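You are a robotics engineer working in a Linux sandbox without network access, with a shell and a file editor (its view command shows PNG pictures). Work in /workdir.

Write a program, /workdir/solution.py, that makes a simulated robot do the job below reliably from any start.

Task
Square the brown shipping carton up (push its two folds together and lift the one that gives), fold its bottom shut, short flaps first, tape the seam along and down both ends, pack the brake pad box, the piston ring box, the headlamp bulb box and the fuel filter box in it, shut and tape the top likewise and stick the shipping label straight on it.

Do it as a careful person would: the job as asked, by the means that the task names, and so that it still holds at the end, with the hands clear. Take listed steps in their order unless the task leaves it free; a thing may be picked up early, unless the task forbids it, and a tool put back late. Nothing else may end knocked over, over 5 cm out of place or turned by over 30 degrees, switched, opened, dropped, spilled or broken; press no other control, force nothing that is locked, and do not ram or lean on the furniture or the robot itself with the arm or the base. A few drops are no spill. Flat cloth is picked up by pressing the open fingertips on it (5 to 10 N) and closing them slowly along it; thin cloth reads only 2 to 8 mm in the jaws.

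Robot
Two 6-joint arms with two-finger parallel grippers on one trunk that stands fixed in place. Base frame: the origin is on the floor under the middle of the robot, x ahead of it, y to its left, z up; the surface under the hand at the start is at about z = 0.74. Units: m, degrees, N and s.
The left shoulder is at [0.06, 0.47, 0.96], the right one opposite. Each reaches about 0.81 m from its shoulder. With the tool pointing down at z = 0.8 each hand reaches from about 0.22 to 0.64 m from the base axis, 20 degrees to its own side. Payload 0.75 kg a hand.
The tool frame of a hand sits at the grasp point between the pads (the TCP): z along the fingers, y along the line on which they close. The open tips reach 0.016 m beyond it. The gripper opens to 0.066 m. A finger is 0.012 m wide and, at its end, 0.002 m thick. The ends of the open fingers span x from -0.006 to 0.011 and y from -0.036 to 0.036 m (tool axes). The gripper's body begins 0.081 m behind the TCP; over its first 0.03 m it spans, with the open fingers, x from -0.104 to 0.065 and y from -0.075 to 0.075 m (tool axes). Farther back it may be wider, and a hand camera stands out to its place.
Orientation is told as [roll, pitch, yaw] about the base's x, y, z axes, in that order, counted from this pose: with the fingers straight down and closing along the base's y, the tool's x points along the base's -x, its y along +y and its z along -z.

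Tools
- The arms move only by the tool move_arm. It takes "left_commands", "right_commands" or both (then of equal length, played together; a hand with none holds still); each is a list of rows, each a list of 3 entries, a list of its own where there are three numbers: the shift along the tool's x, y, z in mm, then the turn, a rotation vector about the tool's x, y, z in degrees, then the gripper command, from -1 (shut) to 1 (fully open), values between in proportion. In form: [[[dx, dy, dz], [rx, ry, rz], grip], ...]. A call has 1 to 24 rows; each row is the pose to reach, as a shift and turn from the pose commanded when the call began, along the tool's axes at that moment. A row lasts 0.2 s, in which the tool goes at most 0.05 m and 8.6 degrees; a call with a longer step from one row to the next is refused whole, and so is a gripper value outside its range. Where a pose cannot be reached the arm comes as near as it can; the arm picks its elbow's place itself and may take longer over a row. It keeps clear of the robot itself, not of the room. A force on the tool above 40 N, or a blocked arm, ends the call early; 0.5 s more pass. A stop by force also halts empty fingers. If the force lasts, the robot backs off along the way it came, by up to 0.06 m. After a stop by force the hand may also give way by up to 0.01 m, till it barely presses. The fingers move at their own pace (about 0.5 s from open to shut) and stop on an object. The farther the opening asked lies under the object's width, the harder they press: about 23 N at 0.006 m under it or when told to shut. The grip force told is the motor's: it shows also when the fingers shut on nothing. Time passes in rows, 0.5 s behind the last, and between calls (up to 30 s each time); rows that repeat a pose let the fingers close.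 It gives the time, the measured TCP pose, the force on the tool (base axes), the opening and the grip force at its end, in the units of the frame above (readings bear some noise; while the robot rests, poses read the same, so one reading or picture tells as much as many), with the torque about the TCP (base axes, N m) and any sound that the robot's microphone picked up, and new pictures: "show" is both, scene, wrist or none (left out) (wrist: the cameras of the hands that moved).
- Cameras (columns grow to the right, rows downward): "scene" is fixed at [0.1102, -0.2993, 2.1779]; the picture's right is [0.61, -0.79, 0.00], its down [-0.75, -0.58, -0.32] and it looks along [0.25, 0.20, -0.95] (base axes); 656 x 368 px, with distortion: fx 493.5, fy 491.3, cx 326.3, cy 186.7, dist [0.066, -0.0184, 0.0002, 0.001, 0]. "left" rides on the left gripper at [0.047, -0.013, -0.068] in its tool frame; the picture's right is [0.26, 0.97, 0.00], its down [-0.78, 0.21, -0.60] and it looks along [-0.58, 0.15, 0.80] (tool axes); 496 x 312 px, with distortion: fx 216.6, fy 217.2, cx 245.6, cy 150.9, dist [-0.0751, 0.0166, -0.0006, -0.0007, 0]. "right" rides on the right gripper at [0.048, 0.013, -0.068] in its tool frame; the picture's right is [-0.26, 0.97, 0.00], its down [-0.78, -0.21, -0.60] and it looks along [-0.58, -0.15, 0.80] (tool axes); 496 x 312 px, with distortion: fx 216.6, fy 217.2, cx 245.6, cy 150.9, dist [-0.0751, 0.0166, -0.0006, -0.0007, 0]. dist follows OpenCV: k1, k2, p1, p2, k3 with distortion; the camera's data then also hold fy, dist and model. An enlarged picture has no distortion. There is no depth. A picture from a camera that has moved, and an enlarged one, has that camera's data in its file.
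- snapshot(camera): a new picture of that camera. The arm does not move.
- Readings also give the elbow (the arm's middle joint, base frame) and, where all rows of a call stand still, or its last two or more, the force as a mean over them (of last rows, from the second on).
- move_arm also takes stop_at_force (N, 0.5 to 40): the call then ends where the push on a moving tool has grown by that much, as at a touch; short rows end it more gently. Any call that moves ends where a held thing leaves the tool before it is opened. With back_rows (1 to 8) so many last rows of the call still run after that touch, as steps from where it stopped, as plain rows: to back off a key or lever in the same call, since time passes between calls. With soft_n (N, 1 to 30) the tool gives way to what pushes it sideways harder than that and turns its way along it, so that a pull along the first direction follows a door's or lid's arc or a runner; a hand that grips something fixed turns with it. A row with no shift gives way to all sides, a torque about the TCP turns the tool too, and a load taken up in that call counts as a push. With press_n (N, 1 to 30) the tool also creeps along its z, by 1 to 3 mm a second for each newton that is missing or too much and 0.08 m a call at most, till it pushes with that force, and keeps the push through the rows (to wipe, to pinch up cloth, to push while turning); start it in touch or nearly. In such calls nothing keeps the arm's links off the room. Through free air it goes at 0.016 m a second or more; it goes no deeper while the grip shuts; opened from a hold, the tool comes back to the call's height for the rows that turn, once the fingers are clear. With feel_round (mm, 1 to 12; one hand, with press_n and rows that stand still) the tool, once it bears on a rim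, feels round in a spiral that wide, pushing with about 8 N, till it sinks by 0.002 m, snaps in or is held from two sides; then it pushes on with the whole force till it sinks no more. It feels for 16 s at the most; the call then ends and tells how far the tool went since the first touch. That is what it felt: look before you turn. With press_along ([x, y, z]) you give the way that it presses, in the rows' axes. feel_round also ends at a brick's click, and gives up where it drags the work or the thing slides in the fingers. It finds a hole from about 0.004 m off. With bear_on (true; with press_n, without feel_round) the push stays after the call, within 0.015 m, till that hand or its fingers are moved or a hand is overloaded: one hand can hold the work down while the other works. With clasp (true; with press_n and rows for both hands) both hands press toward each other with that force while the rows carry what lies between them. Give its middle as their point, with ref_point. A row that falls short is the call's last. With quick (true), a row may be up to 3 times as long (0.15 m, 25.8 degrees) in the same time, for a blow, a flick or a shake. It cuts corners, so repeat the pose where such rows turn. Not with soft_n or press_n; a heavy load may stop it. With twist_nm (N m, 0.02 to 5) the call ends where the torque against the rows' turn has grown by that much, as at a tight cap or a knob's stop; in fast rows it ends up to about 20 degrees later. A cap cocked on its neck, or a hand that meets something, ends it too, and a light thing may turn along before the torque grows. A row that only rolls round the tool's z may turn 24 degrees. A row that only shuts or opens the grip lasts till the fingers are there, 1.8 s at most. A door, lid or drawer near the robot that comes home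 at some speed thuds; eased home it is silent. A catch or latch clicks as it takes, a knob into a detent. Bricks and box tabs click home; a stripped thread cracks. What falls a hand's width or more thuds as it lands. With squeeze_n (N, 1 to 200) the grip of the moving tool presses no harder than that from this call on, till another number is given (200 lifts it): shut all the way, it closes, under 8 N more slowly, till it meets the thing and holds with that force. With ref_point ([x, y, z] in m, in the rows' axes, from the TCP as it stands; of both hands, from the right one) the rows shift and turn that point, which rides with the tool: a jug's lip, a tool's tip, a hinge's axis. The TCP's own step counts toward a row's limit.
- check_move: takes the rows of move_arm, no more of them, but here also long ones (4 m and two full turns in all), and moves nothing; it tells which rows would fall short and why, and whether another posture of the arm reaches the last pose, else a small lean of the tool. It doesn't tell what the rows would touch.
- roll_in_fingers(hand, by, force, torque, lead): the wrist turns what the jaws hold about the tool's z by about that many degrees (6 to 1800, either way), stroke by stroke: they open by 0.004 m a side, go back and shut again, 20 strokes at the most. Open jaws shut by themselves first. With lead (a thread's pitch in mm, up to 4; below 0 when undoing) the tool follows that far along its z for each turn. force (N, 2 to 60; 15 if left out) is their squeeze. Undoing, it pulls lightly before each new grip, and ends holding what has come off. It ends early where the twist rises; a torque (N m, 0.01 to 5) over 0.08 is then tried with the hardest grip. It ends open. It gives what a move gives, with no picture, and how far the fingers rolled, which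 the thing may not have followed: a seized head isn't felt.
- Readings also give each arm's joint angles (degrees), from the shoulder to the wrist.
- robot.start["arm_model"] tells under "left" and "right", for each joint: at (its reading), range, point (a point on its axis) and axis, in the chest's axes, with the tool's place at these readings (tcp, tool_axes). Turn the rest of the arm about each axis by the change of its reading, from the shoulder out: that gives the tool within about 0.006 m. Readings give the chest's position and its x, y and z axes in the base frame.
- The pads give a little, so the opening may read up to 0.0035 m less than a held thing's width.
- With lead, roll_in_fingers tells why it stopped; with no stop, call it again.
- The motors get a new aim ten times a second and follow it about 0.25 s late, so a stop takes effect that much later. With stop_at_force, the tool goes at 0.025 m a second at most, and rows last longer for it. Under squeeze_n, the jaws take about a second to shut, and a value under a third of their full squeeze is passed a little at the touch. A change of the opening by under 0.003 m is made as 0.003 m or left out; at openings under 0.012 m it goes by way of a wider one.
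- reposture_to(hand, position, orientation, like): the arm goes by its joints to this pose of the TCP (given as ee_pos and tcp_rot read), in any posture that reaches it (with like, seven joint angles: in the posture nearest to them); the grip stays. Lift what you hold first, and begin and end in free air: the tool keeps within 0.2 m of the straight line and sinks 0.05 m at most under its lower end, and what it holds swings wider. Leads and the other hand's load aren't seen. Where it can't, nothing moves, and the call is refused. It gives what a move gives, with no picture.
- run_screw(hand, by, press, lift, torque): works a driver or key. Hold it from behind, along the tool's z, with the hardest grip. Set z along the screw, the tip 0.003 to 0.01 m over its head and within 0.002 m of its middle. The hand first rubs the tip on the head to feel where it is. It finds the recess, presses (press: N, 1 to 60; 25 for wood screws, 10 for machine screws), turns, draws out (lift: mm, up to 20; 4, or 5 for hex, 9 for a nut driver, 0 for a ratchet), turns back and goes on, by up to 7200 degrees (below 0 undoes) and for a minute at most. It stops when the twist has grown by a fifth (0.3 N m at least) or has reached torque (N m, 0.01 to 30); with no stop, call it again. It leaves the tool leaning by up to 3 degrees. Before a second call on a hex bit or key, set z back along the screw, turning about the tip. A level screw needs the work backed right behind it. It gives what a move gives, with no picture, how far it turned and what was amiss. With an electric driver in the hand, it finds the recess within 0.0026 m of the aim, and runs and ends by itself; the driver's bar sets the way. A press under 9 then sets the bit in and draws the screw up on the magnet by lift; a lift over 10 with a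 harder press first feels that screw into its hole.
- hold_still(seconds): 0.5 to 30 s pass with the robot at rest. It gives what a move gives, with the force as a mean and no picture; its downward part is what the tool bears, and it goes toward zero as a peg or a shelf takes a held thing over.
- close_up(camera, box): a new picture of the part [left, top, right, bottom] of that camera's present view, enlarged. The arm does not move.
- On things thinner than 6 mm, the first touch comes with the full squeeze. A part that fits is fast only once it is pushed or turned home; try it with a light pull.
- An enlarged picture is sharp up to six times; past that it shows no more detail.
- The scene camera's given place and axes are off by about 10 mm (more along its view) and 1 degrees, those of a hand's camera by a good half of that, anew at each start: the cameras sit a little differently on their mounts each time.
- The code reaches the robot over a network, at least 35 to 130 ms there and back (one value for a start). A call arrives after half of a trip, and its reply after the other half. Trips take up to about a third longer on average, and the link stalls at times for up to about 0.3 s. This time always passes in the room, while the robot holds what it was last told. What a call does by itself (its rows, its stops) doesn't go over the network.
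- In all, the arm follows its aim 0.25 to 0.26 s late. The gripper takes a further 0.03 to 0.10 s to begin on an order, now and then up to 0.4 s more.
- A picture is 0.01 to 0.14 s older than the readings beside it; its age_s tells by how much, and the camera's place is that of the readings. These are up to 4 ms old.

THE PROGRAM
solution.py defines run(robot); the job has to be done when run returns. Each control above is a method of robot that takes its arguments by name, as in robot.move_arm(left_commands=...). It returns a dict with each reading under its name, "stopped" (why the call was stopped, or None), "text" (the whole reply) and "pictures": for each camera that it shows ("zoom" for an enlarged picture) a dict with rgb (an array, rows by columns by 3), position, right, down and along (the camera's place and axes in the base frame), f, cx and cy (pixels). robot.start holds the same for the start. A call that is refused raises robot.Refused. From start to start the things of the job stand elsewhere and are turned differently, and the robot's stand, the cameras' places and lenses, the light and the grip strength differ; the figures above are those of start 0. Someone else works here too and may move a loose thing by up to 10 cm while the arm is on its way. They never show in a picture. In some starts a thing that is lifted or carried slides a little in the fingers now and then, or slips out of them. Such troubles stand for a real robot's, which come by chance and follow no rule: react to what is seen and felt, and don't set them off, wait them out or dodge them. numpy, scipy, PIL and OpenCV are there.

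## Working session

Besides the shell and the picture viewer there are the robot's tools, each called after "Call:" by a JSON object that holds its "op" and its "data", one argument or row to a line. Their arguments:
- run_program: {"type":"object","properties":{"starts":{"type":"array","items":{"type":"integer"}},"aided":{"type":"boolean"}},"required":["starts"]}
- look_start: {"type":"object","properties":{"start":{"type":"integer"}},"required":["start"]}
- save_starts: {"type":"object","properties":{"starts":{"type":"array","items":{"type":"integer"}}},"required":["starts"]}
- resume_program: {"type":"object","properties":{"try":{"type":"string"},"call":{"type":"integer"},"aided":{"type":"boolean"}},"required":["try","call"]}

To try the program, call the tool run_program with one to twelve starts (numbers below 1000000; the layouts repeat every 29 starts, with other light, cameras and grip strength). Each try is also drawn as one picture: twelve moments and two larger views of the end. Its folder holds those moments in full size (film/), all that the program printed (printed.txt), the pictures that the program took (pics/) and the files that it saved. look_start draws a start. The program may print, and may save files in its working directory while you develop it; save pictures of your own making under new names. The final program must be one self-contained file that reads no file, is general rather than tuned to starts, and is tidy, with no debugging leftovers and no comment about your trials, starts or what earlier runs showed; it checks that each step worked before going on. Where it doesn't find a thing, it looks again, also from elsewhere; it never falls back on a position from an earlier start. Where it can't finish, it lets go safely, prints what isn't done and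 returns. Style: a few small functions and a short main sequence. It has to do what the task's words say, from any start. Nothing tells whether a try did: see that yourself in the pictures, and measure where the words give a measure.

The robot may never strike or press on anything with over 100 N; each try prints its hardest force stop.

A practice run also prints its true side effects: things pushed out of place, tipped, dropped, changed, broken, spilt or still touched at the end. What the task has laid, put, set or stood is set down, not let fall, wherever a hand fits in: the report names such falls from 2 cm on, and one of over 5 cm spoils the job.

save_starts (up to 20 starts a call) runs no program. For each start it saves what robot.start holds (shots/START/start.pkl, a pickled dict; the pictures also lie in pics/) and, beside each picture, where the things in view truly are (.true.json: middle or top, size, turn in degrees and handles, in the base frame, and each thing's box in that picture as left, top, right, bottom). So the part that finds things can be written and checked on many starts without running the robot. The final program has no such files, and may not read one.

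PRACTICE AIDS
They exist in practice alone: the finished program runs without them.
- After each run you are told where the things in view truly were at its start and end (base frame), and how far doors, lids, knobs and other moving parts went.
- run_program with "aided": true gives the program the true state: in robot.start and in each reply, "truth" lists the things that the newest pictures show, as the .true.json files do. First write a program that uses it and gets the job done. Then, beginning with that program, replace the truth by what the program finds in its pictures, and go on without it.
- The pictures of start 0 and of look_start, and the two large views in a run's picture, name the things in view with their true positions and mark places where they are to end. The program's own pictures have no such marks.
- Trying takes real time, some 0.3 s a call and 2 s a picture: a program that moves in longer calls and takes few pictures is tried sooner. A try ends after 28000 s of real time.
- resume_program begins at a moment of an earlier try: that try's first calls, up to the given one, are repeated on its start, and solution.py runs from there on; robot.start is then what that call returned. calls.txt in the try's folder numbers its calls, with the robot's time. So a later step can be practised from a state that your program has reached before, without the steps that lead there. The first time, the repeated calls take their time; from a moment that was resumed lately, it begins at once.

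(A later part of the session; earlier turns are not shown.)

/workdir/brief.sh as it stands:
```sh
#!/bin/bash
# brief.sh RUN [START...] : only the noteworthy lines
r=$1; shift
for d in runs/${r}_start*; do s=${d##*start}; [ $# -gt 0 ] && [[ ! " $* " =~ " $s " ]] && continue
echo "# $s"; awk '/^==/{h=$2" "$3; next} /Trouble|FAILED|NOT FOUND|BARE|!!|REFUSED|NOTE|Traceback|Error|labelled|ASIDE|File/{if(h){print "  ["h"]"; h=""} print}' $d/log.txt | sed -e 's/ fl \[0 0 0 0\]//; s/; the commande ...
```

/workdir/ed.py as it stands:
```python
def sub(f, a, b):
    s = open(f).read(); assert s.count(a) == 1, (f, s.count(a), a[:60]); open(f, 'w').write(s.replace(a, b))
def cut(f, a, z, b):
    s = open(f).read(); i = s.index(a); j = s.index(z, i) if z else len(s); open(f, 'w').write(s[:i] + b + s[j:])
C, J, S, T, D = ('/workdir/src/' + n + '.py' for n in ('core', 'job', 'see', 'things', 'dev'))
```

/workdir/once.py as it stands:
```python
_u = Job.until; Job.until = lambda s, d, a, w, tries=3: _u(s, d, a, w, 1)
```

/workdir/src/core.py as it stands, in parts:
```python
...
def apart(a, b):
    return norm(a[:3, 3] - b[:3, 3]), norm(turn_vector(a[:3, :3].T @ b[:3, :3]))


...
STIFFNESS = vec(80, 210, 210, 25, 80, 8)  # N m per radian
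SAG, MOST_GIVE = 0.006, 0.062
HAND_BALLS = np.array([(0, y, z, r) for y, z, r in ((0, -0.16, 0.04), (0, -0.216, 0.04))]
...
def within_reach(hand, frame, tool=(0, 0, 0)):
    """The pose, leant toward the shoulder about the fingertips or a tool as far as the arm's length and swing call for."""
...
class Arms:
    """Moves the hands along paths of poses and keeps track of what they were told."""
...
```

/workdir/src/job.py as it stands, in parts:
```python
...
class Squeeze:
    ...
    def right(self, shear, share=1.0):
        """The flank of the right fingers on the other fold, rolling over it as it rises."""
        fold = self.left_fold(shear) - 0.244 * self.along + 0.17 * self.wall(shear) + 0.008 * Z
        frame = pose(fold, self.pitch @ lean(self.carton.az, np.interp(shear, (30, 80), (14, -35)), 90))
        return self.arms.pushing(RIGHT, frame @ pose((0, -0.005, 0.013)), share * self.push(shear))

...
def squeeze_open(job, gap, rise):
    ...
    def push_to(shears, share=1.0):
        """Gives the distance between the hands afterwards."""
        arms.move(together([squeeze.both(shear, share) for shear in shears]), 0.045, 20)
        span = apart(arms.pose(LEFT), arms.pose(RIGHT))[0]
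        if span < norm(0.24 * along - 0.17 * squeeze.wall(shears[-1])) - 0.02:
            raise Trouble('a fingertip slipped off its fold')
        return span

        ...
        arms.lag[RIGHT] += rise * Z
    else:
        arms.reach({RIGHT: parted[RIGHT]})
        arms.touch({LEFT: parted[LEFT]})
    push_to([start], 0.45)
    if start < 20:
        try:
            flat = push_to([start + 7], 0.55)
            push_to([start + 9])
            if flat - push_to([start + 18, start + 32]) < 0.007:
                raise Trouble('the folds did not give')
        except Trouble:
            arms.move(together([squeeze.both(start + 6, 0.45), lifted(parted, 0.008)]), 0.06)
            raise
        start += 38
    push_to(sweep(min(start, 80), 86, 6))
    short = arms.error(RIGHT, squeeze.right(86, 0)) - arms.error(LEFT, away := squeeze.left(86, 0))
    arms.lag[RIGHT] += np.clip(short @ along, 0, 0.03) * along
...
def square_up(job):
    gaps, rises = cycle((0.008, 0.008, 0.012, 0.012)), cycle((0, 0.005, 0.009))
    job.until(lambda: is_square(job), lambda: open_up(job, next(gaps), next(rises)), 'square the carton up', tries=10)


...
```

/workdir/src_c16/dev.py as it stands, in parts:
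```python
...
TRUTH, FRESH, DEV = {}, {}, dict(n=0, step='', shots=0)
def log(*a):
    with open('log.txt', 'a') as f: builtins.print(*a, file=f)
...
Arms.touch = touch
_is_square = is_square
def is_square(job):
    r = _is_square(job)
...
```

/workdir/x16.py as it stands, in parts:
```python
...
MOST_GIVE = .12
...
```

```bash
cd /workdir && cat runs/169_start1000/log.txt runs/170_start1001/log.txt | cut -c1-230
```

```text
== 1 square_up 80 t=195
   NOTE 101 stopped in row 2 (right hand): the arm was blocked (hand on something outside); the commanded pose is now the measured one
trouble {'lt': 12} stopped in row 2 (right hand): the arm was blocked (hand on something outside); the commanded pose is now the measured one
   NOTE 115 stopped in row 5 (left hand): the force on the tool passed its limit at 41 N (the readings are from after the stop); the commanded pose is now the measured one
TRIAL {'lt': 16, 'tilt': 16} 2.0/0(9,3) 2.0/2(9,7) 2.0/3(18,11) 2.0/3(21,15) 2.0/3(24,18) 10.0/0(27,24) G47,81 -> 2.0/0(-5,0) tips 25 28
   NOTE 138 stopped in row 5 (left hand): the force on the tool passed its limit at 46 N (the readings are from after the stop); the commanded pose is now the measured one
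TRIAL {'lt': 20, 'tilt': 20} 2.0/0(14,8) 2.0/1(20,10) 2.0/2(19,15) 8.3/0(20,18) -> 2.0/0(-4,-1) tips 26 28
   NOTE 158 stopped in row 5 (left hand): the force on the tool passed its limit at 44 N (the readings are from after the stop); the commanded pose is now the measured one
TRIAL {'lt': 24, 'tilt': 24} 2.0/0(15,7) 2.0/1(14,8) 2.0/2(18,14) 8.7/0(22,17) -> 2.0/0(-3,-1) tips 26 25
   NOTE 177 stopped in row 5 (left hand): the force on the tool passed its limit at 40 N (the readings are from after the stop); the commanded pose is now the measured one
TRIAL {'lt': 12, 'rt': 9, 'tilt': 12} 2.0/0(14,10) 2.0/2(18,11) 2.0/2(20,16) 8.4/0(25,18) -> 2.0/0(-4,-1) tips 26 27
   NOTE 207 stopped in row 5 (left hand): the force on the tool passed its limit at 40 N (the readings are from after the stop); the commanded pose is now the measured one
TRIAL {'lt': 16, 'rt': 9, 'tilt': 16} 2.0/0(12,6) 2.0/2(11,8) 2.0/3(16,13) 2.0/3(21,18) 9.2/0(23,19) -> 2.0/0(-5,-1) tips 27 27
   NOTE 229 stopped in row 5 (left hand): the force on the tool passed its limit at 41 N (the readings are from after the stop); the commanded pose is now the measured one
TRIAL {'lt': 20, 'rt': 9, 'tilt': 20} 2.0/0(14,10) 2.0/2(17,11) 2.1/2(22,14) 8.5/0(25,18) -> 2.0/0(-4,-1) tips 25 27
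   NOTE 259 stopped in row 5 (left hand): the force on the tool passed its limit at 46 N (the readings are from after the stop); the commanded pose is now the measured one
TRIAL {'lt': 16, 'rise': 0.004, 'tilt': 16} 2.0/0(10,6) 2.0/2(13,9) 2.0/3(21,15) 2.1/3(26,19) 10.8/0(27,22) -> 2.0/0(-5,-0) tips 27 32
   NOTE 281 stopped in row 4 (left hand): the force on the tool passed its limit at 40 N (the readings are from after the stop); the commanded pose is now the measured one
TRIAL {'lt': 16, 'rt': 19, 'tilt': 16} 2.0/0(16,7) 2.0/2(17,11) 3.0/2(19,16) 8.5/0(24,19) -> 2.0/0(-4,1) tips 27 26
   NOTE 301 stopped in row 5 (left hand): the force on the tool passed its limit at 40 N (the readings are from after the stop); the commanded pose is now the measured one
   NOTE 312 stopped in row 2 (right hand): the arm was blocked (hand on something outside); the commanded pose is now the measured one
trouble {'lt': 16, 'rt': 24, 'rise': 0.006} stopped in row 2 (right hand): the arm was blocked (hand on something outside); the commanded pose is now the measured one
== end call 314 t 456.6
== 1 square_up 75 t=176
TRIAL {'lt': 12, 'tilt': 12} 2.0/0(9,5) 2.0/2(8,6) 2.0/3(14,10) 10.0/0(23,15) -> 2.0/0(-5,-1) tips 28 31
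TRIAL {'lt': 16, 'tilt': 16} 2.0/0(11,6) 2.0/2(10,8) 2.0/3(20,14) 2.0/3(20,17) 9.4/0(24,20) -> 2.0/0(-5,-0) tips 27 31
TRIAL {'lt': 20, 'tilt': 20} 2.0/0(8,6) 2.0/2(12,8) 2.0/3(15,14) 9.1/0(18,15) -> 2.0/0(-3,-1) tips 25 31
TRIAL {'lt': 24, 'tilt': 24} 2.0/0(10,3) 2.0/2(12,7) 2.0/3(14,11) 9.3/0(18,14) -> 2.0/0(-4,-1) tips 27 30
TRIAL {'lt': 12, 'rt': 9, 'tilt': 12} 2.0/0(9,7) 2.0/2(14,9) 9.5/0(19,14) -> 2.0/0(-5,-0) tips 26 31
TRIAL {'lt': 16, 'rt': 9, 'tilt': 16} 2.0/0(8,7) 2.0/2(14,9) 2.0/3(18,14) 2.0/3(22,17) 9.8/0(24,20) -> 2.0/0(-3,-0) tips 25 28
TRIAL {'lt': 20, 'rt': 9, 'tilt': 20} 2.0/0(12,6) 2.0/2(10,8) 2.0/3(18,13) 9.1/0(23,16) -> 2.0/0(-3,-1) tips 26 30
TRIAL {'lt': 16, 'rise': 0.004, 'tilt': 16} 2.0/0(13,6) 2.0/3(13,9) 10.6/0(18,12) -> 2.0/0(-4,-1) tips 26 32
TRIAL {'lt': 16, 'rt': 19, 'tilt': 16} 2.0/0(10,7) 2.0/2(13,9) 2.0/3(21,14) 9.2/0(25,17) -> 2.0/0(-4,0) tips 25 28
   NOTE 252 stopped in row 2 (right hand): the arm was blocked (hand on something outside); the commanded pose is now the measured one
trouble {'lt': 16, 'rt': 24, 'rise': 0.006} stopped in row 2 (right hand): the arm was blocked (hand on something outside); the commanded pose is now the measured one
== end call 254 t 329.9
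```

```bash
cd /workdir && sed -n '100,140p' runs/169_start1000/calls.txt | tr '\n' ';'; grep -h "stopped\|force" runs/169_start1000/printed.txt | head
```

```text
100 220.3 s snapshot;101 221.7 s move_arm;102 225.1 s move_arm;103 228.3 s move_arm;104 228.4 s snapshot;105 229.3 s move_arm;106 230.9 s move_arm;107 231.7 s reposture_to;108 233.2 s move_arm;109 234.0 s reposture_to;110 235.2 s move_arm;111 236.0 s move_arm;112 236.9 s move_arm;113 237.7 s move_arm;114 239.6 s move_arm;115 241.2 s move_arm;116 243.4 s move_arm;117 243.6 s snapshot;118 244.8 s move_arm;119 244.9 s snapshot;120 245.9 s move_arm;121 246.0 s snapshot;122 247.1 s move_arm;123 247.2 s snapshot;124 248.4 s move_arm;125 248.5 s snapshot;126 249.6 s move_arm;127 249.7 s snapshot;128 252.5 s move_arm;129 252.6 s snapshot;130 252.7 s snapshot;131 253.7 s move_arm;132 254.5 s move_arm;133 255.3 s reposture_to;134 256.2 s reposture_to;135 257.0 s move_arm;136 257.8 s move_arm;137 259.6 s move_arm;138 261.1 s move_arm;139 264.4 s move_arm;140 264.5 s snapshot;
```

```bash
cd /workdir && python3 - <<'EOF'
from ed import *
sub(C, "SAG, MOST_GIVE = 0.006, 0.062", "SAG, MOST_GIVE = 0.006, 0.075")
sub(J, "            push_to([start + 9])\n", "            push_to([start + 9], 1.3)\n")
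sub(J, "gaps, rises = cycle((0.008, 0.008, 0.012, 0.012)), cycle((0, 0.005, 0.009))", "gaps, rises = cycle((0.008, 0.008, 0.012)), cycle((0, 0.004))")
sub(J, "np.interp(shear, (30, 80), (14, -35))", "np.interp(shear, (30, 80), (12, -35))")
sub(D, "_is_square = is_square\n", '''_pushing = Arms.pushing
def pushing(s, hand, frame, force):
    r = _pushing(s, hand, frame, force); g = apart(r, within_reach(hand, frame, s.tool[hand]))[0]
    if g > .062 and DEV['step'] != 'square_up' and g > DEV.get('give', 0) + .003: DEV['give'] = g; log('   NOTE give', DEV['step'], hand, round(1000 * g))
    return r
Arms.pushing = pushing
_is_square = is_square
''')
EOF
./b.py -l 1
```

```text
(no output)
```

Call:
{"op": "run_program", "data": {
  "starts": [1002,1000,1001,132,56,168],
  "aided": true
}}

```text
start 1002: the program ran to its end; ended at 275 s after 114 calls; force stops 0; side effects: none; picture: runs/171_start1002/film.png
truly, at the start (base frame, m): brake pad box middle [0.452, -0.417, 0.764], turned 99.0 degrees; brown shipping carton inside top [0.327, 0.12, 0.828], turned -79.0 degrees; piston ring box middle [0.549, -0.394, 0.76], turned 106.0 degrees; headlamp bulb box middle [0.417, -0.271, 0.769], turned 104.0 degrees; fuel filter box middle [0.515, -0.248, 0.768], turned 101.0 degrees; shipping label middle [0.514, 0.558, 0.824], turned -86.0 degrees; brown shipping carton back bottom flap middle [0.311, -0.056, 0.752], turned to 0.0 degrees (shut 90.0, open 0.0); brown shipping carton back wall middle [0.403, -0.039, 0.752], turned to 178.0 degrees (shut 90.0, open 0.0); brown shipping carton left bottom flap middle [0.276, 0.146, 0.749], turned to 0.0 degrees (shut 90.0, open 0.0); brown shipping carton left wall middle [0.364, 0.163, 0.749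], turned to 2.0 degrees (shut 90.0, open 0.0); spares board middle [0.481, -0.322, 0.75], turned 13.0 degrees; brown shipping carton front bottom flap middle [0.279, 0.11, 0.742], turned to 0.0 degrees (shut 90.0, open 0.0); brown shipping carton left top flap middle [0.453, 0.179, 0.749], turned to 0.0 degrees (shut 90.0, open 0.0); brown shipping carton back top flap middle [0.495, -0.021, 0.752], turned to 0.0 degrees (shut 90.0, open 0.0); brown shipping carton front top flap middle [0.463, 0.146, 0.742], turned to 0.0 degrees (shut 90.0, open 0.0); red tape gun middle [0.462, 0.407, 0.778], turned 4.0 degrees
truly, at the end (base frame, m): brown shipping carton middle [0.401, 0.002, 0.742], turned -83.0 degrees; brake pad box middle [0.452, -0.417, 0.764], turned 99.0 degrees; brown shipping carton inside top [0.357, -0.004, 0.828], turned -83.0 degrees; piston ring box middle [0.549, -0.394, 0.76], turned 106.0 degrees; headlamp bulb box middle [0.418, -0.271, 0.769], turned 104.0 degrees; fuel filter box middle [0.515, -0.248, 0.768], turned 101.0 degrees; shipping label middle [0.514, 0.558, 0.824], turned -86.0 degrees; brown shipping carton left wall middle [0.385, 0.122, 0.829], turned to 89.6 degrees (shut 90.0, open 0.0); brown shipping carton back bottom flap middle [0.308, -0.011, 0.915], turned to 0.0 degrees (shut 90.0, open 0.0); brown shipping carton left bottom flap middle [0.296, 0.11, 0.829], turned to 1.2 degrees (shut 90.0, open 0.0); brown shipping carton left top flap middle [0.474, 0.134, 0.829], turned to 0.0 degrees (shut 90.0, open 0.0); brown shipping carton right bottom flap middle [0.328, -0.131, 0.828], turned to 0.0 degrees (shut 90.0, open 0.0); brown shipping carton back wall middle [0.401, 0.001, 0.915], turned to 90.4 degrees (shut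 90.0, open 0.0); red tape gun middle [0.462, 0.407, 0.778], turned 4.0 degrees; brown shipping carton right wall middle [0.417, -0.119, 0.829], turned to 89.7 degrees (shut 90.0, open 0.0); brown shipping carton back top flap middle [0.494, 0.013, 0.915], turned to 0.0 degrees (shut 90.0, open 0.0)
truly, parts that move: brown shipping carton back bottom flap turns from 90 (shut) to 0 (open) degrees: 0 at the start, 0 to 0 on the way, 0 at the end; brown shipping carton back wall turns from 90 (shut) to 0 (open) degrees: 178 at the start, 45 to 178 on the way, 90.4 at the end; brown shipping carton left bottom flap turns from 90 (shut) to 0 (open) degrees: 0 at the start, 0 to 2 on the way, 1.2 at the end; brown shipping carton left wall turns from 90 (shut) to 0 (open) degrees: 2 at the start, 2 to 135 on the way, 89.6 at the end; brown shipping carton front bottom flap turns from 90 (shut) to 0 (open) degrees: 0 at the start, 0 to 0.2 on the way, 0.2 at the end; brown shipping carton left top flap turns from 90 (shut) to 0 (open) degrees: 0 at the start, 0 to 0 on the way, 0 at the end; brown shipping carton back top flap turns from 90 (shut) to 0 (open) degrees: 0 at the start, 0 to 0 on the way, 0 at the end; brown shipping carton front top flap turns from 90 (shut) to 0 (open) degrees: 0 at the start, 0 to 0.4 on the way, 0.3 at the end

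start 1000: the program ran to its end; ended at 267 s after 106 calls; force stops 0; side effects: none; picture: runs/171_start1000/film.png
truly, at the start (base frame, m): brake pad box middle [0.339, -0.423, 0.764], turned 15.0 degrees; brown shipping carton inside top [0.361, -0.004, 0.828], turned -77.0 degrees; piston ring box middle [0.37, -0.517, 0.76], turned 22.0 degrees; headlamp bulb box middle [0.481, -0.375, 0.769], turned 19.0 degrees; fuel filter box middle [0.513, -0.47, 0.768], turned 17.0 degrees; shipping label middle [0.51, 0.419, 0.824], turned -87.0 degrees; brown shipping carton left bottom flap middle [0.309, 0.019, 0.749], turned to 0.0 degrees (shut 90.0, open 0.0); brown shipping carton left wall middle [0.396, 0.04, 0.749], turned to 2.0 degrees (shut 90.0, open 0.0); brown shipping carton front bottom flap middle [0.313, -0.016, 0.742], turned to 0.0 degrees (shut 90.0, open 0.0); brown shipping carton left top flap middle [0.484, 0.061, 0.749], turned to 0.0 degrees (shut 90.0, open 0.0); brown shipping carton front top flap middle [0.496, 0.028, 0.742], turned to 0.0 degrees (shut 90.0, open 0.0); brown shipping carton back bottom flap middle [0.352, -0.181, 0.752], turned to 0.0 degrees (shut 90.0, open 0.0); brown shipping carton back wall middle [0.444, -0.159, 0.752], turned to 178.0 degrees (shut 90.0, open 0.0); brown shipping carton back top flap middle [0.535, -0.138, 0.752], turned to 0.0 degrees (shut 90.0, open 0.0); red tape gun middle [0.455, 0.27, 0.778], turned 3.0 degrees; spares board middle [0.435, -0.443, 0.75], turned -71.0 degrees
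truly, at the end (base frame, m): brown shipping carton middle [0.434, -0.064, 0.742], turned -80.0 degrees; brake pad box middle [0.339, -0.423, 0.764], turned 15.0 degrees; brown shipping carton inside top [0.39, -0.072, 0.828], turned -80.0 degrees; piston ring box middle [0.37, -0.517, 0.76], turned 22.0 degrees; headlamp bulb box middle [0.481, -0.375, 0.769], turned 19.0 degrees; fuel filter box middle [0.513, -0.47, 0.768], turned 17.0 degrees; shipping label middle [0.51, 0.419, 0.824], turned -87.0 degrees; brown shipping carton left wall middle [0.413, 0.056, 0.829], turned to 90.0 degrees (shut 90.0, open 0.0); brown shipping carton back bottom flap middle [0.341, -0.08, 0.915], turned to 0.0 degrees (shut 90.0, open 0.0); brown shipping carton left bottom flap middle [0.325, 0.04, 0.829], turned to 1.2 degrees (shut 90.0, open 0.0); red tape gun middle [0.455, 0.27, 0.778], turned 3.0 degrees; brown shipping carton left top flap middle [0.502, 0.071, 0.829], turned to 0.0 degrees (shut 90.0, open 0.0); brown shipping carton right bottom flap middle [0.366, -0.199, 0.828], turned to 0.0 degrees (shut 90.0, open 0.0); brown shipping carton back wall middle [0.434, -0.064, 0.915], turned to 90.0 degrees (shut 90.0, open 0.0); tape board middle [0.454, 0.335, 0.75], turned -87.0 degrees; brown shipping carton right wall middle [0.454, -0.184, 0.829], turned to 90.0 degrees (shut 90.0, open 0.0)
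truly, parts that move: brown shipping carton left bottom flap turns from 90 (shut) to 0 (open) degrees: 0 at the start, 0 to 1.3 on the way, 1.2 at the end; brown shipping carton left wall turns from 90 (shut) to 0 (open) degrees: 2 at the start, 2 to 135 on the way, 90 at the end; brown shipping carton front bottom flap turns from 90 (shut) to 0 (open) degrees: 0 at the start, 0 to 1 on the way, 1 at the end; brown shipping carton left top flap turns from 90 (shut) to 0 (open) degrees: 0 at the start, 0 to 0 on the way, 0 at the end; brown shipping carton front top flap turns from 90 (shut) to 0 (open) degrees: 0 at the start, 0 to 0.2 on the way, 0.2 at the end; brown shipping carton back bottom flap turns from 90 (shut) to 0 (open) degrees: 0 at the start, 0 to 0 on the way, 0 at the end; brown shipping carton back wall turns from 90 (shut) to 0 (open) degrees: 178 at the start, 45 to 178 on the way, 90 at the end; brown shipping carton back top flap turns from 90 (shut) to 0 (open) degrees: 0 at the start, 0 to 0 on the way, 0 at the end

start 1001: the program ran to its end; ended at 254 s after 108 calls; force stops 0; side effects: none; picture: runs/171_start1001/film.png
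truly, at the start (base frame, m): brake pad box middle [0.449, -0.461, 0.764], turned -91.0 degrees; brown shipping carton inside top [0.301, -0.066, 0.828], turned -87.0 degrees; piston ring box middle [0.349, -0.467, 0.76], turned -84.0 degrees; headlamp bulb box middle [0.458, -0.611, 0.769], turned -86.0 degrees; fuel filter box middle [0.358, -0.617, 0.768], turned -89.0 degrees; shipping label middle [0.468, 0.368, 0.824], turned -87.0 degrees; brown shipping carton left bottom flap middle [0.254, -0.033, 0.749], turned to 0.0 degrees (shut 90.0, open 0.0); brown shipping carton left wall middle [0.344, -0.029, 0.749], turned to 2.0 degrees (shut 90.0, open 0.0); brown shipping carton front bottom flap middle [0.252, -0.069, 0.742], turned to 0.0 degrees (shut 90.0, open 0.0); brown shipping carton left top flap middle [0.434, -0.025, 0.749], turned to 0.0 degrees (shut 90.0, open 0.0); brown shipping carton front top flap middle [0.439, -0.06, 0.742], turned to 0.0 degrees (shut 90.0, open 0.0); brown shipping carton back wall middle [0.354, -0.234, 0.752], turned to 178.0 degrees (shut 90.0, open 0.0); brown shipping carton back bottom flap middle [0.26, -0.238, 0.752], turned to 0.0 degrees (shut 90.0, open 0.0); brown shipping carton back top flap middle [0.447, -0.229, 0.752], turned to 0.0 degrees (shut 90.0, open 0.0); spares board middle [0.404, -0.549, 0.75], turned -177.0 degrees; red tape gun middle [0.415, 0.218, 0.778], turned 3.0 degrees
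truly, at the end (base frame, m): brown shipping carton middle [0.396, -0.126, 0.742], turned -90.0 degrees; brake pad box middle [0.449, -0.461, 0.764], turned -91.0 degrees; brown shipping carton inside top [0.351, -0.126, 0.828], turned -90.0 degrees; piston ring box middle [0.349, -0.467, 0.76], turned -84.0 degrees; headlamp bulb box middle [0.458, -0.611, 0.769], turned -86.0 degrees; fuel filter box middle [0.358, -0.617, 0.768], turned -89.0 degrees; shipping label middle [0.468, 0.368, 0.824], turned -87.0 degrees; red tape gun middle [0.415, 0.218, 0.778], turned 3.0 degrees; brown shipping carton back bottom flap middle [0.302, -0.127, 0.915], turned to 0.0 degrees (shut 90.0, open 0.0); brown shipping carton left wall middle [0.395, -0.004, 0.829], turned to 89.8 degrees (shut 90.0, open 0.0); brown shipping carton left bottom flap middle [0.305, -0.005, 0.829], turned to 1.2 degrees (shut 90.0, open 0.0); brown shipping carton left top flap middle [0.485, -0.004, 0.829], turned to 0.0 degrees (shut 90.0, open 0.0); brown shipping carton right bottom flap middle [0.306, -0.248, 0.828], turned to 0.0 degrees (shut 90.0, open 0.0); tape board middle [0.413, 0.283, 0.75], turned -87.0 degrees; brown shipping carton back wall middle [0.396, -0.126, 0.915], turned to 90.2 degrees (shut 90.0, open 0.0); brown shipping carton right wall middle [0.396, -0.248, 0.829], turned to 89.8 degrees (shut 90.0, open 0.0)
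truly, parts that move: brown shipping carton left bottom flap turns from 90 (shut) to 0 (open) degrees: 0 at the start, 0 to 1.7 on the way, 1.2 at the end; brown shipping carton left wall turns from 90 (shut) to 0 (open) degrees: 2 at the start, 2 to 135 on the way, 89.8 at the end; brown shipping carton front bottom flap turns from 90 (shut) to 0 (open) degrees: 0 at the start, 0 to 0.1 on the way, 0.1 at the end; brown shipping carton left top flap turns from 90 (shut) to 0 (open) degrees: 0 at the start, 0 to 0 on the way, 0 at the end; brown shipping carton front top flap turns from 90 (shut) to 0 (open) degrees: 0 at the start, 0 to 0.4 on the way, 0.4 at the end; brown shipping carton back wall turns from 90 (shut) to 0 (open) degrees: 178 at the start, 45 to 178 on the way, 90.2 at the end; brown shipping carton back bottom flap turns from 90 (shut) to 0 (open) degrees: 0 at the start, 0 to 0 on the way, 0 at the end; brown shipping carton back top flap turns from 90 (shut) to 0 (open) degrees: 0 at the start, 0 to 0 on the way, 0 at the end

start 132: the program ran to its end; ended at 321 s after 139 calls; force stops 0; side effects: none; picture: runs/171_start132/film.png
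truly, at the start (base frame, m): brake pad box middle [0.452, -0.417, 0.764], turned 99.0 degrees; brown shipping carton inside top [0.327, 0.12, 0.828], turned -79.0 degrees; piston ring box middle [0.549, -0.394, 0.76], turned 106.0 degrees; headlamp bulb box middle [0.417, -0.271, 0.769], turned 104.0 degrees; fuel filter box middle [0.515, -0.248, 0.768], turned 101.0 degrees; shipping label middle [0.514, 0.558, 0.824], turned -86.0 degrees; brown shipping carton left wall middle [0.364, 0.163, 0.749], turned to 2.0 degrees (shut 90.0, open 0.0); brown shipping carton left bottom flap middle [0.276, 0.146, 0.749], turned to 0.0 degrees (shut 90.0, open 0.0); brown shipping carton front bottom flap middle [0.279, 0.11, 0.742], turned to 0.0 degrees (shut 90.0, open 0.0); brown shipping carton left top flap middle [0.453, 0.179, 0.749], turned to 0.0 degrees (shut 90.0, open 0.0); brown shipping carton front top flap middle [0.463, 0.146, 0.742], turned to 0.0 degrees (shut 90.0, open 0.0); brown shipping carton back bottom flap middle [0.311, -0.056, 0.752], turned to 0.0 degrees (shut 90.0, open 0.0); brown shipping carton back wall middle [0.403, -0.039, 0.752], turned to 178.0 degrees (shut 90.0, open 0.0); spares board middle [0.481, -0.322, 0.75], turned 13.0 degrees; brown shipping carton back top flap middle [0.495, -0.021, 0.752], turned to 0.0 degrees (shut 90.0, open 0.0); red tape gun middle [0.462, 0.407, 0.778], turned 4.0 degrees
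truly, at the end (base frame, m): brown shipping carton middle [0.398, -0.005, 0.742], turned -88.0 degrees; brake pad box middle [0.452, -0.417, 0.764], turned 99.0 degrees; brown shipping carton inside top [0.354, -0.006, 0.828], turned -88.0 degrees; piston ring box middle [0.549, -0.394, 0.76], turned 106.0 degrees; headlamp bulb box middle [0.417, -0.271, 0.769], turned 104.0 degrees; fuel filter box middle [0.515, -0.248, 0.768], turned 101.0 degrees; shipping label middle [0.514, 0.558, 0.824], turned -86.0 degrees; brown shipping carton left wall middle [0.395, 0.116, 0.829], turned to 89.5 degrees (shut 90.0, open 0.0); brown shipping carton left bottom flap middle [0.305, 0.113, 0.829], turned to 1.2 degrees (shut 90.0, open 0.0); brown shipping carton back bottom flap middle [0.305, -0.009, 0.915], turned to 0.1 degrees (shut 90.0, open 0.0); brown shipping carton right bottom flap middle [0.312, -0.13, 0.828], turned to -0.0 degrees (shut 90.0, open 0.0); brown shipping carton left top flap middle [0.485, 0.119, 0.829], turned to -0.0 degrees (shut 90.0, open 0.0); red tape gun middle [0.462, 0.407, 0.778], turned 4.0 degrees; brown shipping carton back wall middle [0.398, -0.006, 0.915], turned to 90.5 degrees (shut 90.0, open 0.0); brown shipping carton right wall middle [0.402, -0.127, 0.829], turned to 89.5 degrees (shut 90.0, open 0.0); tape board middle [0.459, 0.472, 0.75], turned -86.0 degrees
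truly, parts that move: brown shipping carton left wall turns from 90 (shut) to 0 (open) degrees: 2 at the start, 2 to 135 on the way, 89.5 at the end; brown shipping carton left bottom flap turns from 90 (shut) to 0 (open) degrees: 0 at the start, 0 to 1.4 on the way, 1.2 at the end; brown shipping carton front bottom flap turns from 90 (shut) to 0 (open) degrees: 0 at the start, 0 to 0.2 on the way, 0.2 at the end; brown shipping carton left top flap turns from 90 (shut) to 0 (open) degrees: 0 at the start, 0 to 0 on the way, -0 at the end; brown shipping carton front top flap turns from 90 (shut) to 0 (open) degrees: 0 at the start, 0 to 0.3 on the way, 0.3 at the end; brown shipping carton back bottom flap turns from 90 (shut) to 0 (open) degrees: 0 at the start, 0 to 0.1 on the way, 0.1 at the end; brown shipping carton back wall turns from 90 (shut) to 0 (open) degrees: 178 at the start, 45 to 178 on the way, 90.5 at the end; brown shipping carton back top flap turns from 90 (shut) to 0 (open) degrees: 0 at the start, 0 to 0.1 on the way, 0.1 at the end

start 56: the program ran to its end; ended at 269 s after 110 calls; force stops 0; side effects: none; picture: runs/171_start56/film.png
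truly, at the start (base frame, m): brake pad box middle [0.511, -0.202, 0.764], turned -38.0 degrees; brown shipping carton inside top [0.438, 0.194, 0.828], turned -90.0 degrees; piston ring box middle [0.455, -0.285, 0.76], turned -31.0 degrees; headlamp bulb box middle [0.635, -0.287, 0.769], turned -33.0 degrees; fuel filter box middle [0.578, -0.37, 0.768], turned -36.0 degrees; shipping label middle [0.605, 0.572, 0.824], turned -90.0 degrees; brown shipping carton left bottom flap middle [0.392, 0.23, 0.749], turned to 0.0 degrees (shut 90.0, open 0.0); brown shipping carton front bottom flap middle [0.388, 0.195, 0.742], turned to 0.0 degrees (shut 90.0, open 0.0); brown shipping carton left wall middle [0.482, 0.229, 0.749], turned to 2.0 degrees (shut 90.0, open 0.0); brown shipping carton back bottom flap middle [0.387, 0.025, 0.752], turned to 0.0 degrees (shut 90.0, open 0.0); brown shipping carton back wall middle [0.481, 0.024, 0.752], turned to 178.0 degrees (shut 90.0, open 0.0); brown shipping carton left top flap middle [0.572, 0.229, 0.749], turned to 0.0 degrees (shut 90.0, open 0.0); brown shipping carton front top flap middle [0.576, 0.194, 0.742], turned to 0.0 degrees (shut 90.0, open 0.0); red tape gun middle [0.543, 0.426, 0.778], turned 0.0 degrees; spares board middle [0.553, -0.292, 0.75], turned -124.0 degrees; brown shipping carton back top flap middle [0.575, 0.024, 0.752], turned to 0.0 degrees (shut 90.0, open 0.0)
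truly, at the end (base frame, m): brown shipping carton middle [0.451, 0.042, 0.742], turned -90.0 degrees; brake pad box middle [0.511, -0.202, 0.764], turned -38.0 degrees; piston ring box middle [0.455, -0.285, 0.76], turned -31.0 degrees; headlamp bulb box middle [0.635, -0.287, 0.769], turned -33.0 degrees; fuel filter box middle [0.578, -0.37, 0.768], turned -36.0 degrees; shipping label middle [0.605, 0.572, 0.824], turned -90.0 degrees; brown shipping carton left wall middle [0.451, 0.163, 0.829], turned to 89.2 degrees (shut 90.0, open 0.0); brown shipping carton back bottom flap middle [0.357, 0.039, 0.915], turned to 0.0 degrees (shut 90.0, open 0.0); brown shipping carton left bottom flap middle [0.361, 0.161, 0.829], turned to 1.2 degrees (shut 90.0, open 0.0); brown shipping carton left top flap middle [0.541, 0.163, 0.829], turned to 0.0 degrees (shut 90.0, open 0.0); brown shipping carton right bottom flap middle [0.362, -0.081, 0.828], turned to 0.0 degrees (shut 90.0, open 0.0); brown shipping carton back wall middle [0.451, 0.04, 0.915], turned to 90.8 degrees (shut 90.0, open 0.0); red tape gun middle [0.543, 0.426, 0.778], turned 0.0 degrees; brown shipping carton right wall middle [0.452, -0.081, 0.829], turned to 89.2 degrees (shut 90.0, open 0.0); tape board middle [0.545, 0.49, 0.75], turned -90.0 degrees; brown shipping carton back top flap middle [0.545, 0.04, 0.915], turned to 0.0 degrees (shut 90.0, open 0.0)
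truly, parts that move: brown shipping carton left bottom flap turns from 90 (shut) to 0 (open) degrees: 0 at the start, 0 to 3.2 on the way, 1.2 at the end; brown shipping carton front bottom flap turns from 90 (shut) to 0 (open) degrees: 0 at the start, 0 to 0.2 on the way, 0.2 at the end; brown shipping carton left wall turns from 90 (shut) to 0 (open) degrees: 2 at the start, 2 to 135 on the way, 89.2 at the end; brown shipping carton back bottom flap turns from 90 (shut) to 0 (open) degrees: 0 at the start, 0 to 0 on the way, 0 at the end; brown shipping carton back wall turns from 90 (shut) to 0 (open) degrees: 178 at the start, 45 to 178 on the way, 90.8 at the end; brown shipping carton left top flap turns from 90 (shut) to 0 (open) degrees: 0 at the start, 0 to 0 on the way, 0 at the end; brown shipping carton front top flap turns from 90 (shut) to 0 (open) degrees: 0 at the start, 0 to 0.1 on the way, 0.1 at the end; brown shipping carton back top flap turns from 90 (shut) to 0 (open) degrees: 0 at the start, 0 to 0 on the way, 0 at the end

start 168: the program ran to its end; ended at 379 s after 164 calls; force stops 3, the hardest at 51 N; side effects: none; picture: runs/171_start168/film.png
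truly, at the start (base frame, m): brake pad box middle [0.351, -0.218, 0.764], turned -3.0 degrees; brown shipping carton inside top [0.329, 0.138, 0.828], turned -69.0 degrees; piston ring box middle [0.352, -0.318, 0.76], turned 4.0 degrees; headlamp bulb box middle [0.501, -0.215, 0.769], turned 2.0 degrees; fuel filter box middle [0.502, -0.315, 0.768], turned -1.0 degrees; shipping label middle [0.493, 0.557, 0.824], turned -90.0 degrees; brown shipping carton left wall middle [0.359, 0.187, 0.749], turned to 2.0 degrees (shut 90.0, open 0.0); brown shipping carton back bottom flap middle [0.344, -0.038, 0.752], turned to 0.0 degrees (shut 90.0, open 0.0); brown shipping carton left top flap middle [0.443, 0.218, 0.749], turned to 0.0 degrees (shut 90.0, open 0.0); brown shipping carton left bottom flap middle [0.275, 0.155, 0.749], turned to 0.0 degrees (shut 90.0, open 0.0); brown shipping carton front top flap middle [0.459, 0.187, 0.742], turned to 0.0 degrees (shut 90.0, open 0.0); brown shipping carton front bottom flap middle [0.283, 0.12, 0.742], turned to 0.0 degrees (shut 90.0, open 0.0); brown shipping carton back wall middle [0.431, -0.005, 0.752], turned to 178.0 degrees (shut 90.0, open 0.0); brown shipping carton back top flap middle [0.519, 0.028, 0.752], turned to 0.0 degrees (shut 90.0, open 0.0); red tape gun middle [0.433, 0.41, 0.778], turned 0.0 degrees; spares board middle [0.436, -0.266, 0.75], turned -89.0 degrees
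truly, at the end (base frame, m): brown shipping carton middle [0.372, 0.07, 0.742], turned -76.0 degrees; brake pad box middle [0.351, -0.218, 0.764], turned -3.0 degrees; brown shipping carton inside top [0.329, 0.059, 0.828], turned -76.0 degrees; piston ring box middle [0.352, -0.318, 0.76], turned 4.0 degrees; headlamp bulb box middle [0.501, -0.215, 0.769], turned 2.0 degrees; fuel filter box middle [0.502, -0.315, 0.768], turned -1.0 degrees; shipping label middle [0.493, 0.557, 0.824], turned -90.0 degrees; brown shipping carton left wall middle [0.341, 0.189, 0.829], turned to 90.0 degrees (shut 90.0, open 0.0); brown shipping carton back bottom flap middle [0.281, 0.047, 0.916], turned to -0.5 degrees (shut 90.0, open 0.0); brown shipping carton left top flap middle [0.428, 0.211, 0.829], turned to -0.1 degrees (shut 90.0, open 0.0); brown shipping carton left bottom flap middle [0.254, 0.166, 0.829], turned to -0.1 degrees (shut 90.0, open 0.0); brown shipping carton right bottom flap middle [0.315, -0.069, 0.828], turned to 0.9 degrees (shut 90.0, open 0.0); red tape gun middle [0.433, 0.41, 0.778], turned 0.0 degrees; brown shipping carton back wall middle [0.372, 0.071, 0.915], turned to 90.0 degrees (shut 90.0, open 0.0); brown shipping carton right wall middle [0.402, -0.047, 0.829], turned to 90.0 degrees (shut 90.0, open 0.0); tape board middle [0.434, 0.474, 0.75], turned -90.0 degrees
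truly, parts that move: brown shipping carton left wall turns from 90 (shut) to 0 (open) degrees: 2 at the start, 2 to 135 on the way, 90 at the end; brown shipping carton back bottom flap turns from 90 (shut) to 0 (open) degrees: 0 at the start, -0.6 to 0 on the way, -0.5 at the end; brown shipping carton left top flap turns from 90 (shut) to 0 (open) degrees: 0 at the start, -0.3 to 0 on the way, -0.1 at the end; brown shipping carton left bottom flap turns from 90 (shut) to 0 (open) degrees: 0 at the start, -0.2 to 0 on the way, -0.1 at the end; brown shipping carton front top flap turns from 90 (shut) to 0 (open) degrees: 0 at the start, 0 to 1.3 on the way, 0.9 at the end; brown shipping carton front bottom flap turns from 90 (shut) to 0 (open) degrees: 0 at the start, 0 to 0.9 on the way, 0.8 at the end; brown shipping carton back wall turns from 90 (shut) to 0 (open) degrees: 178 at the start, 45 to 178 on the way, 90 at the end; brown shipping carton back top flap turns from 90 (shut) to 0 (open) degrees: 0 at the start, -0.1 to 0 on the way, 0 at the end
```

```bash
cd /workdir; ./brief.sh 171
```

```text
# 1000
# 1001
# 1002
# 132
 [1 square_up]
T: square the carton up: a fingertip slipped off its fold
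 134 (0.402,-0.024) az 92 sh 106 lying fl [0 2 0 0] m 42 !! TRUE (0.399,-0.005) az 92 sh 90 lying fl [0 1 0 0]
# 168
 [1 square_up]
 NOTE 90 left hand out of reach, approached as far as the arm can: row 7 (row 7: the arm can't take that pose from this posture; short by 0.004 m and 
 NOTE 116 left hand out of reach, approached as far as the arm can: row 3 (row 3: the arm can't take that pose from this posture; short by 0.004 m and
 NOTE 142 stopped in row 4 (left hand): the force on the tool passed its limit at 51 N (the readings are from after the stop)
 NOTE 144 stopped in row 5 (left hand): the force on the tool passed its limit at 43 N (the readings are from after the stop)
 NOTE 148 stopped in row 7 (left hand): the force on the tool passed its limit at 40 N (the readings are from after the stop)
# 56
```

```bash
cd /workdir && sed -n '/== 1/,$p' runs/171_start168/log.txt | cut -c1-220; sed -n '/== 1/,$p' runs/171_start132/log.txt | cut -c1-200; sed -n '108,160p' runs/171_start168/calls.txt | tr '\n' ';'
```

```text
== 1 square_up 74 t=187
  76 (0.406,0.068) az 108 sh 2 lying fl [0 0 0 0] m 36 
   touch l 4.1 F4 r 2.7 F9
   NOTE 90 left hand out of reach, approached as far as the arm can: row 7 (row 7: the arm can't take that pose from this posture; short by 0.004 m and 2.0 degrees)
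  100 (0.377,0.093) az 106 sh 10 lying fl [0 0 0 0] m 43 
   touch l 0.9 F6
   NOTE 116 left hand out of reach, approached as far as the arm can: row 3 (row 3: the arm can't take that pose from this posture; short by 0.004 m and 1.0 degrees)
  126 (0.359,0.115) az 102 sh 12 lying fl [ 0  0 -1  0] m 50 
   wrist (0.360,0.116) az 102 sh 15 lying fl [ 0 -1 -1  0] 
   NOTE 142 stopped in row 4 (left hand): the force on the tool passed its limit at 51 N (the readings are from after the stop); the commanded pose is now the measured one
   touch l 9.9 F29
   NOTE 144 stopped in row 5 (left hand): the force on the tool passed its limit at 43 N (the readings are from after the stop); the commanded pose is now the measured one
   NOTE 148 stopped in row 7 (left hand): the force on the tool passed its limit at 40 N (the readings are from after the stop); the commanded pose is now the measured one
  159 (0.375,0.066) az 103 sh 90 lying fl [ 1  1 -5  0] m 39 
   wrist (0.374,0.064) az 103 sh 89 lying fl [ 1  1 -2  3] 
== end call 164 t 376.5
== 1 square_up 74 t=190
  76 (0.388,0.049) az 101 sh 2 lying fl [0 0 0 0] m 34 
   touch l 14.4 F10
  84 (0.378,0.067) az 100 sh 2 lying fl [0 0 0 0] m 35 gauge [2. 5. 0.]
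   touch l 3.8 F2 r 5.1 F8
Trouble in trying to square the carton up: a fingertip slipped off its fold
  103 (0.362,0.112) az 97 sh 2 lying fl [0 0 0 0] m 38 
   touch l 14.2 F3
  111 (0.382,0.070) az 96 sh 2 lying fl [0 0 0 0] m 37 
   touch l 2.4 F3 r 3.0 F6
  134 (0.402,-0.024) az 92 sh 106 lying fl [0 2 0 0] m 42 !! TRUE (0.399,-0.005) az 92 sh 90 lying fl [0 1 0 0]
   wrist (0.398,0.001) az 92 sh 89 lying fl [0 3 0 1] 
== end call 139 t 318.4
108 258.4 s close_up;109 262.1 s move_arm;110 262.8 s move_arm;111 264.2 s move_arm;112 265.9 s move_arm;113 267.1 s move_arm;114 268.7 s move_arm;115 270.7 s move_arm;116 272.0 s move_arm;117 273.4 s move_arm;118 275.8 s move_arm;119 279.8 s move_arm;120 284.8 s move_arm;121 288.5 s move_arm;122 294.0 s move_arm;123 295.0 s move_arm;124 297.9 s reposture_to;125 298.0 s close_up;126 304.5 s snapshot;127 305.7 s move_arm;128 308.5 s move_arm;129 309.4 s move_arm;130 309.5 s snapshot;131 312.2 s snapshot;132 313.4 s move_arm;133 315.4 s move_arm;134 316.7 s reposture_to;135 318.3 s move_arm;136 319.4 s move_arm;137 320.2 s move_arm;138 321.0 s move_arm;139 321.0 s close_up;140 323.6 s move_arm;141 324.4 s move_arm;142 326.0 s move_arm;143 327.9 s move_arm;144 329.3 s move_arm;145 331.7 s move_arm;146 332.9 s move_arm;147 334.5 s move_arm;148 336.4 s move_arm;149 341.3 s move_arm;150 345.9 s move_arm;151 346.9 s move_arm;152 349.3 s move_arm;153 353.3 s move_arm;154 358.2 s move_arm;155 362.0 s move_arm;156 365.1 s move_arm;157 365.9 s reposture_to;158 366.0 s close_up;159 371.2 s snapshot;160 372.4 s move_arm;
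```

View /workdir/runs/171_start168/film.png

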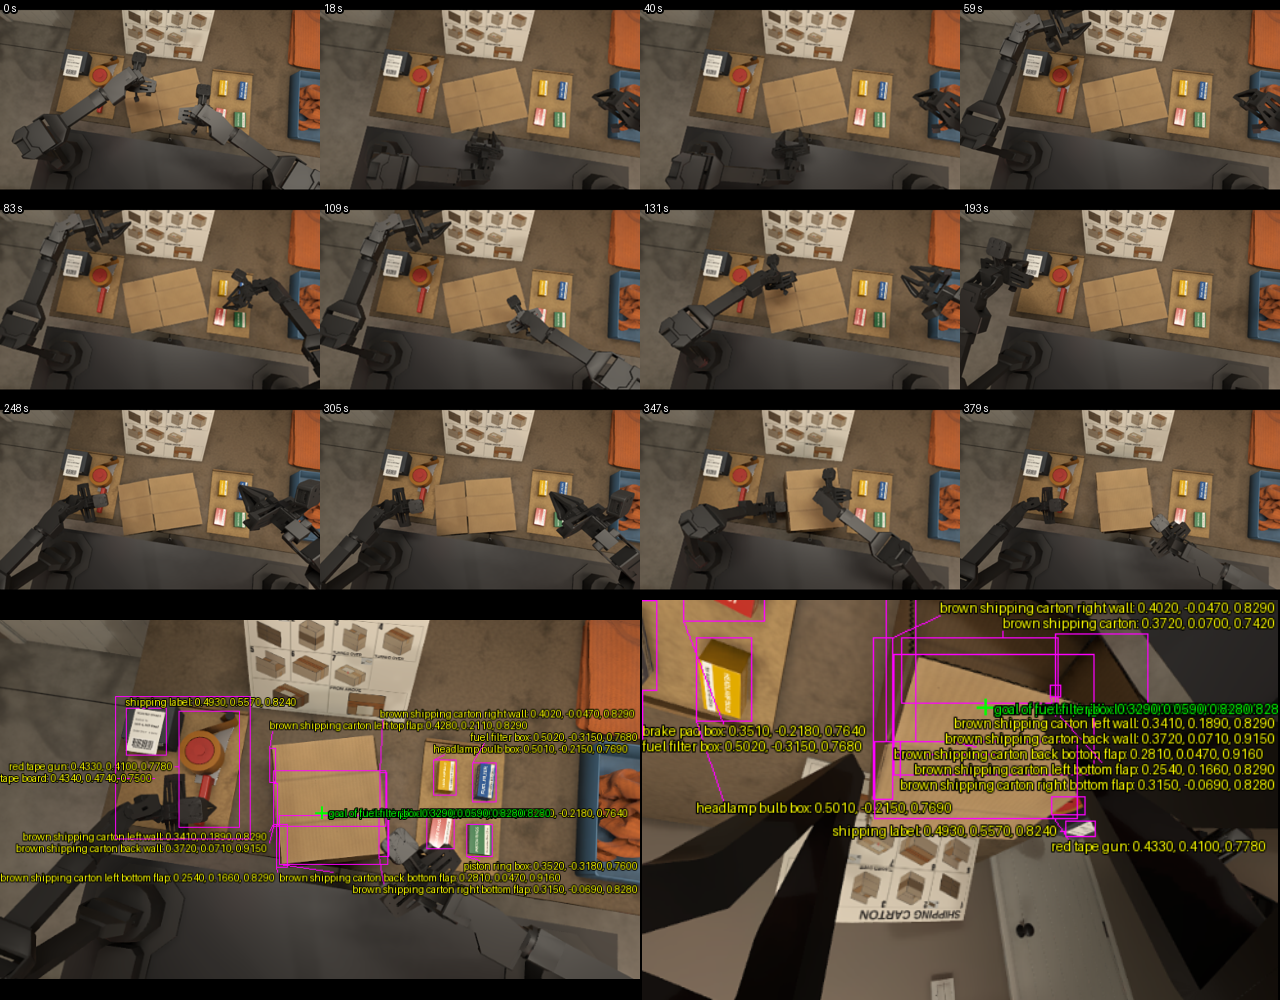

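```bash
cd /workdir && ./b.py -r 171:168:1,171:132:1 -v square_up -c 4 -x once.py
```

```text
resume 171_start168 call 74
resume 171_start132 call 74
```

Call:
{"op": "resume_program", "data": {
  "try": "171_start168",
  "call": 74,
  "aided": true
}}

```text
start 168: the program ran to its end; ended at 244 s after 64 calls; force stops 0; side effects: none; picture: runs/172_start168/film.png
truly, at the start (base frame, m): brake pad box middle [0.351, -0.218, 0.764], turned -3.0 degrees; brown shipping carton inside top [0.329, 0.138, 0.828], turned -69.0 degrees; piston ring box middle [0.352, -0.318, 0.76], turned 4.0 degrees; headlamp bulb box middle [0.501, -0.215, 0.769], turned 2.0 degrees; fuel filter box middle [0.502, -0.315, 0.768], turned -1.0 degrees; shipping label middle [0.493, 0.557, 0.824], turned -90.0 degrees; brown shipping carton left wall middle [0.359, 0.187, 0.749], turned to 2.0 degrees (shut 90.0, open 0.0); brown shipping carton back bottom flap middle [0.344, -0.038, 0.752], turned to 0.0 degrees (shut 90.0, open 0.0); brown shipping carton left top flap middle [0.443, 0.218, 0.749], turned to 0.0 degrees (shut 90.0, open 0.0); brown shipping carton left bottom flap middle [0.275, 0.155, 0.749], turned to 0.0 degrees (shut 90.0, open 0.0); brown shipping carton front top flap middle [0.459, 0.187, 0.742], turned to 0.0 degrees (shut 90.0, open 0.0); brown shipping carton front bottom flap middle [0.283, 0.12, 0.742], turned to 0.0 degrees (shut 90.0, open 0.0); brown shipping carton back wall middle [0.431, -0.005, 0.752], turned to 178.0 degrees (shut 90.0, open 0.0); brown shipping carton back top flap middle [0.519, 0.028, 0.752], turned to 0.0 degrees (shut 90.0, open 0.0); red tape gun middle [0.433, 0.41, 0.778], turned 0.0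 degrees; spares board middle [0.436, -0.266, 0.75], turned -89.0 degrees
truly, at the end (base frame, m): brown shipping carton middle [0.383, 0.157, 0.742], turned -70.0 degrees; brake pad box middle [0.351, -0.218, 0.764], turned -3.0 degrees; brown shipping carton inside top [0.341, 0.142, 0.828], turned -70.0 degrees; piston ring box middle [0.352, -0.318, 0.76], turned 4.0 degrees; headlamp bulb box middle [0.501, -0.215, 0.769], turned 2.0 degrees; fuel filter box middle [0.502, -0.315, 0.768], turned -1.0 degrees; shipping label middle [0.493, 0.557, 0.824], turned -90.0 degrees; brown shipping carton left wall middle [0.371, 0.19, 0.749], turned to 2.0 degrees (shut 90.0, open 0.0); brown shipping carton left bottom flap middle [0.286, 0.16, 0.749], turned to -0.0 degrees (shut 90.0, open 0.0); red tape gun middle [0.433, 0.41, 0.778], turned 0.0 degrees; brown shipping carton left top flap middle [0.456, 0.221, 0.749], turned to -0.0 degrees (shut 90.0, open 0.0); brown shipping carton front bottom flap middle [0.294, 0.126, 0.742], turned to 0.4 degrees (shut 90.0, open 0.0); spares board middle [0.436, -0.266, 0.75], turned -89.0 degrees; brown shipping carton back wall middle [0.44, -0.003, 0.752], turned to 178.0 degrees (shut 90.0, open 0.0); brown shipping carton front top flap middle [0.471, 0.189, 0.742], turned to 0.4 degrees (shut 90.0, open 0.0); brown shipping carton back bottom flap middle [0.351, -0.034, 0.752], turned to 0.0 degrees (shut 90.0, open 0.0)
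truly, parts that move: brown shipping carton left wall turns from 90 (shut) to 0 (open) degrees: 2 at the start, 2 to 8 on the way, 2 at the end; brown shipping carton back bottom flap turns from 90 (shut) to 0 (open) degrees: 0 at the start, 0 to 0 on the way, 0 at the end; brown shipping carton left top flap turns from 90 (shut) to 0 (open) degrees: 0 at the start, 0 to 0 on the way, -0 at the end; brown shipping carton left bottom flap turns from 90 (shut) to 0 (open) degrees: 0 at the start, 0 to 0 on the way, -0 at the end; brown shipping carton front top flap turns from 90 (shut) to 0 (open) degrees: 0 at the start, 0 to 0.4 on the way, 0.4 at the end; brown shipping carton front bottom flap turns from 90 (shut) to 0 (open) degrees: 0 at the start, 0 to 0.4 on the way, 0.4 at the end; brown shipping carton back wall turns from 90 (shut) to 0 (open) degrees: 178 at the start, 172 to 178 on the way, 178 at the end; brown shipping carton back top flap turns from 90 (shut) to 0 (open) degrees: 0 at the start, 0 to 0.1 on the way, 0.1 at the end
```

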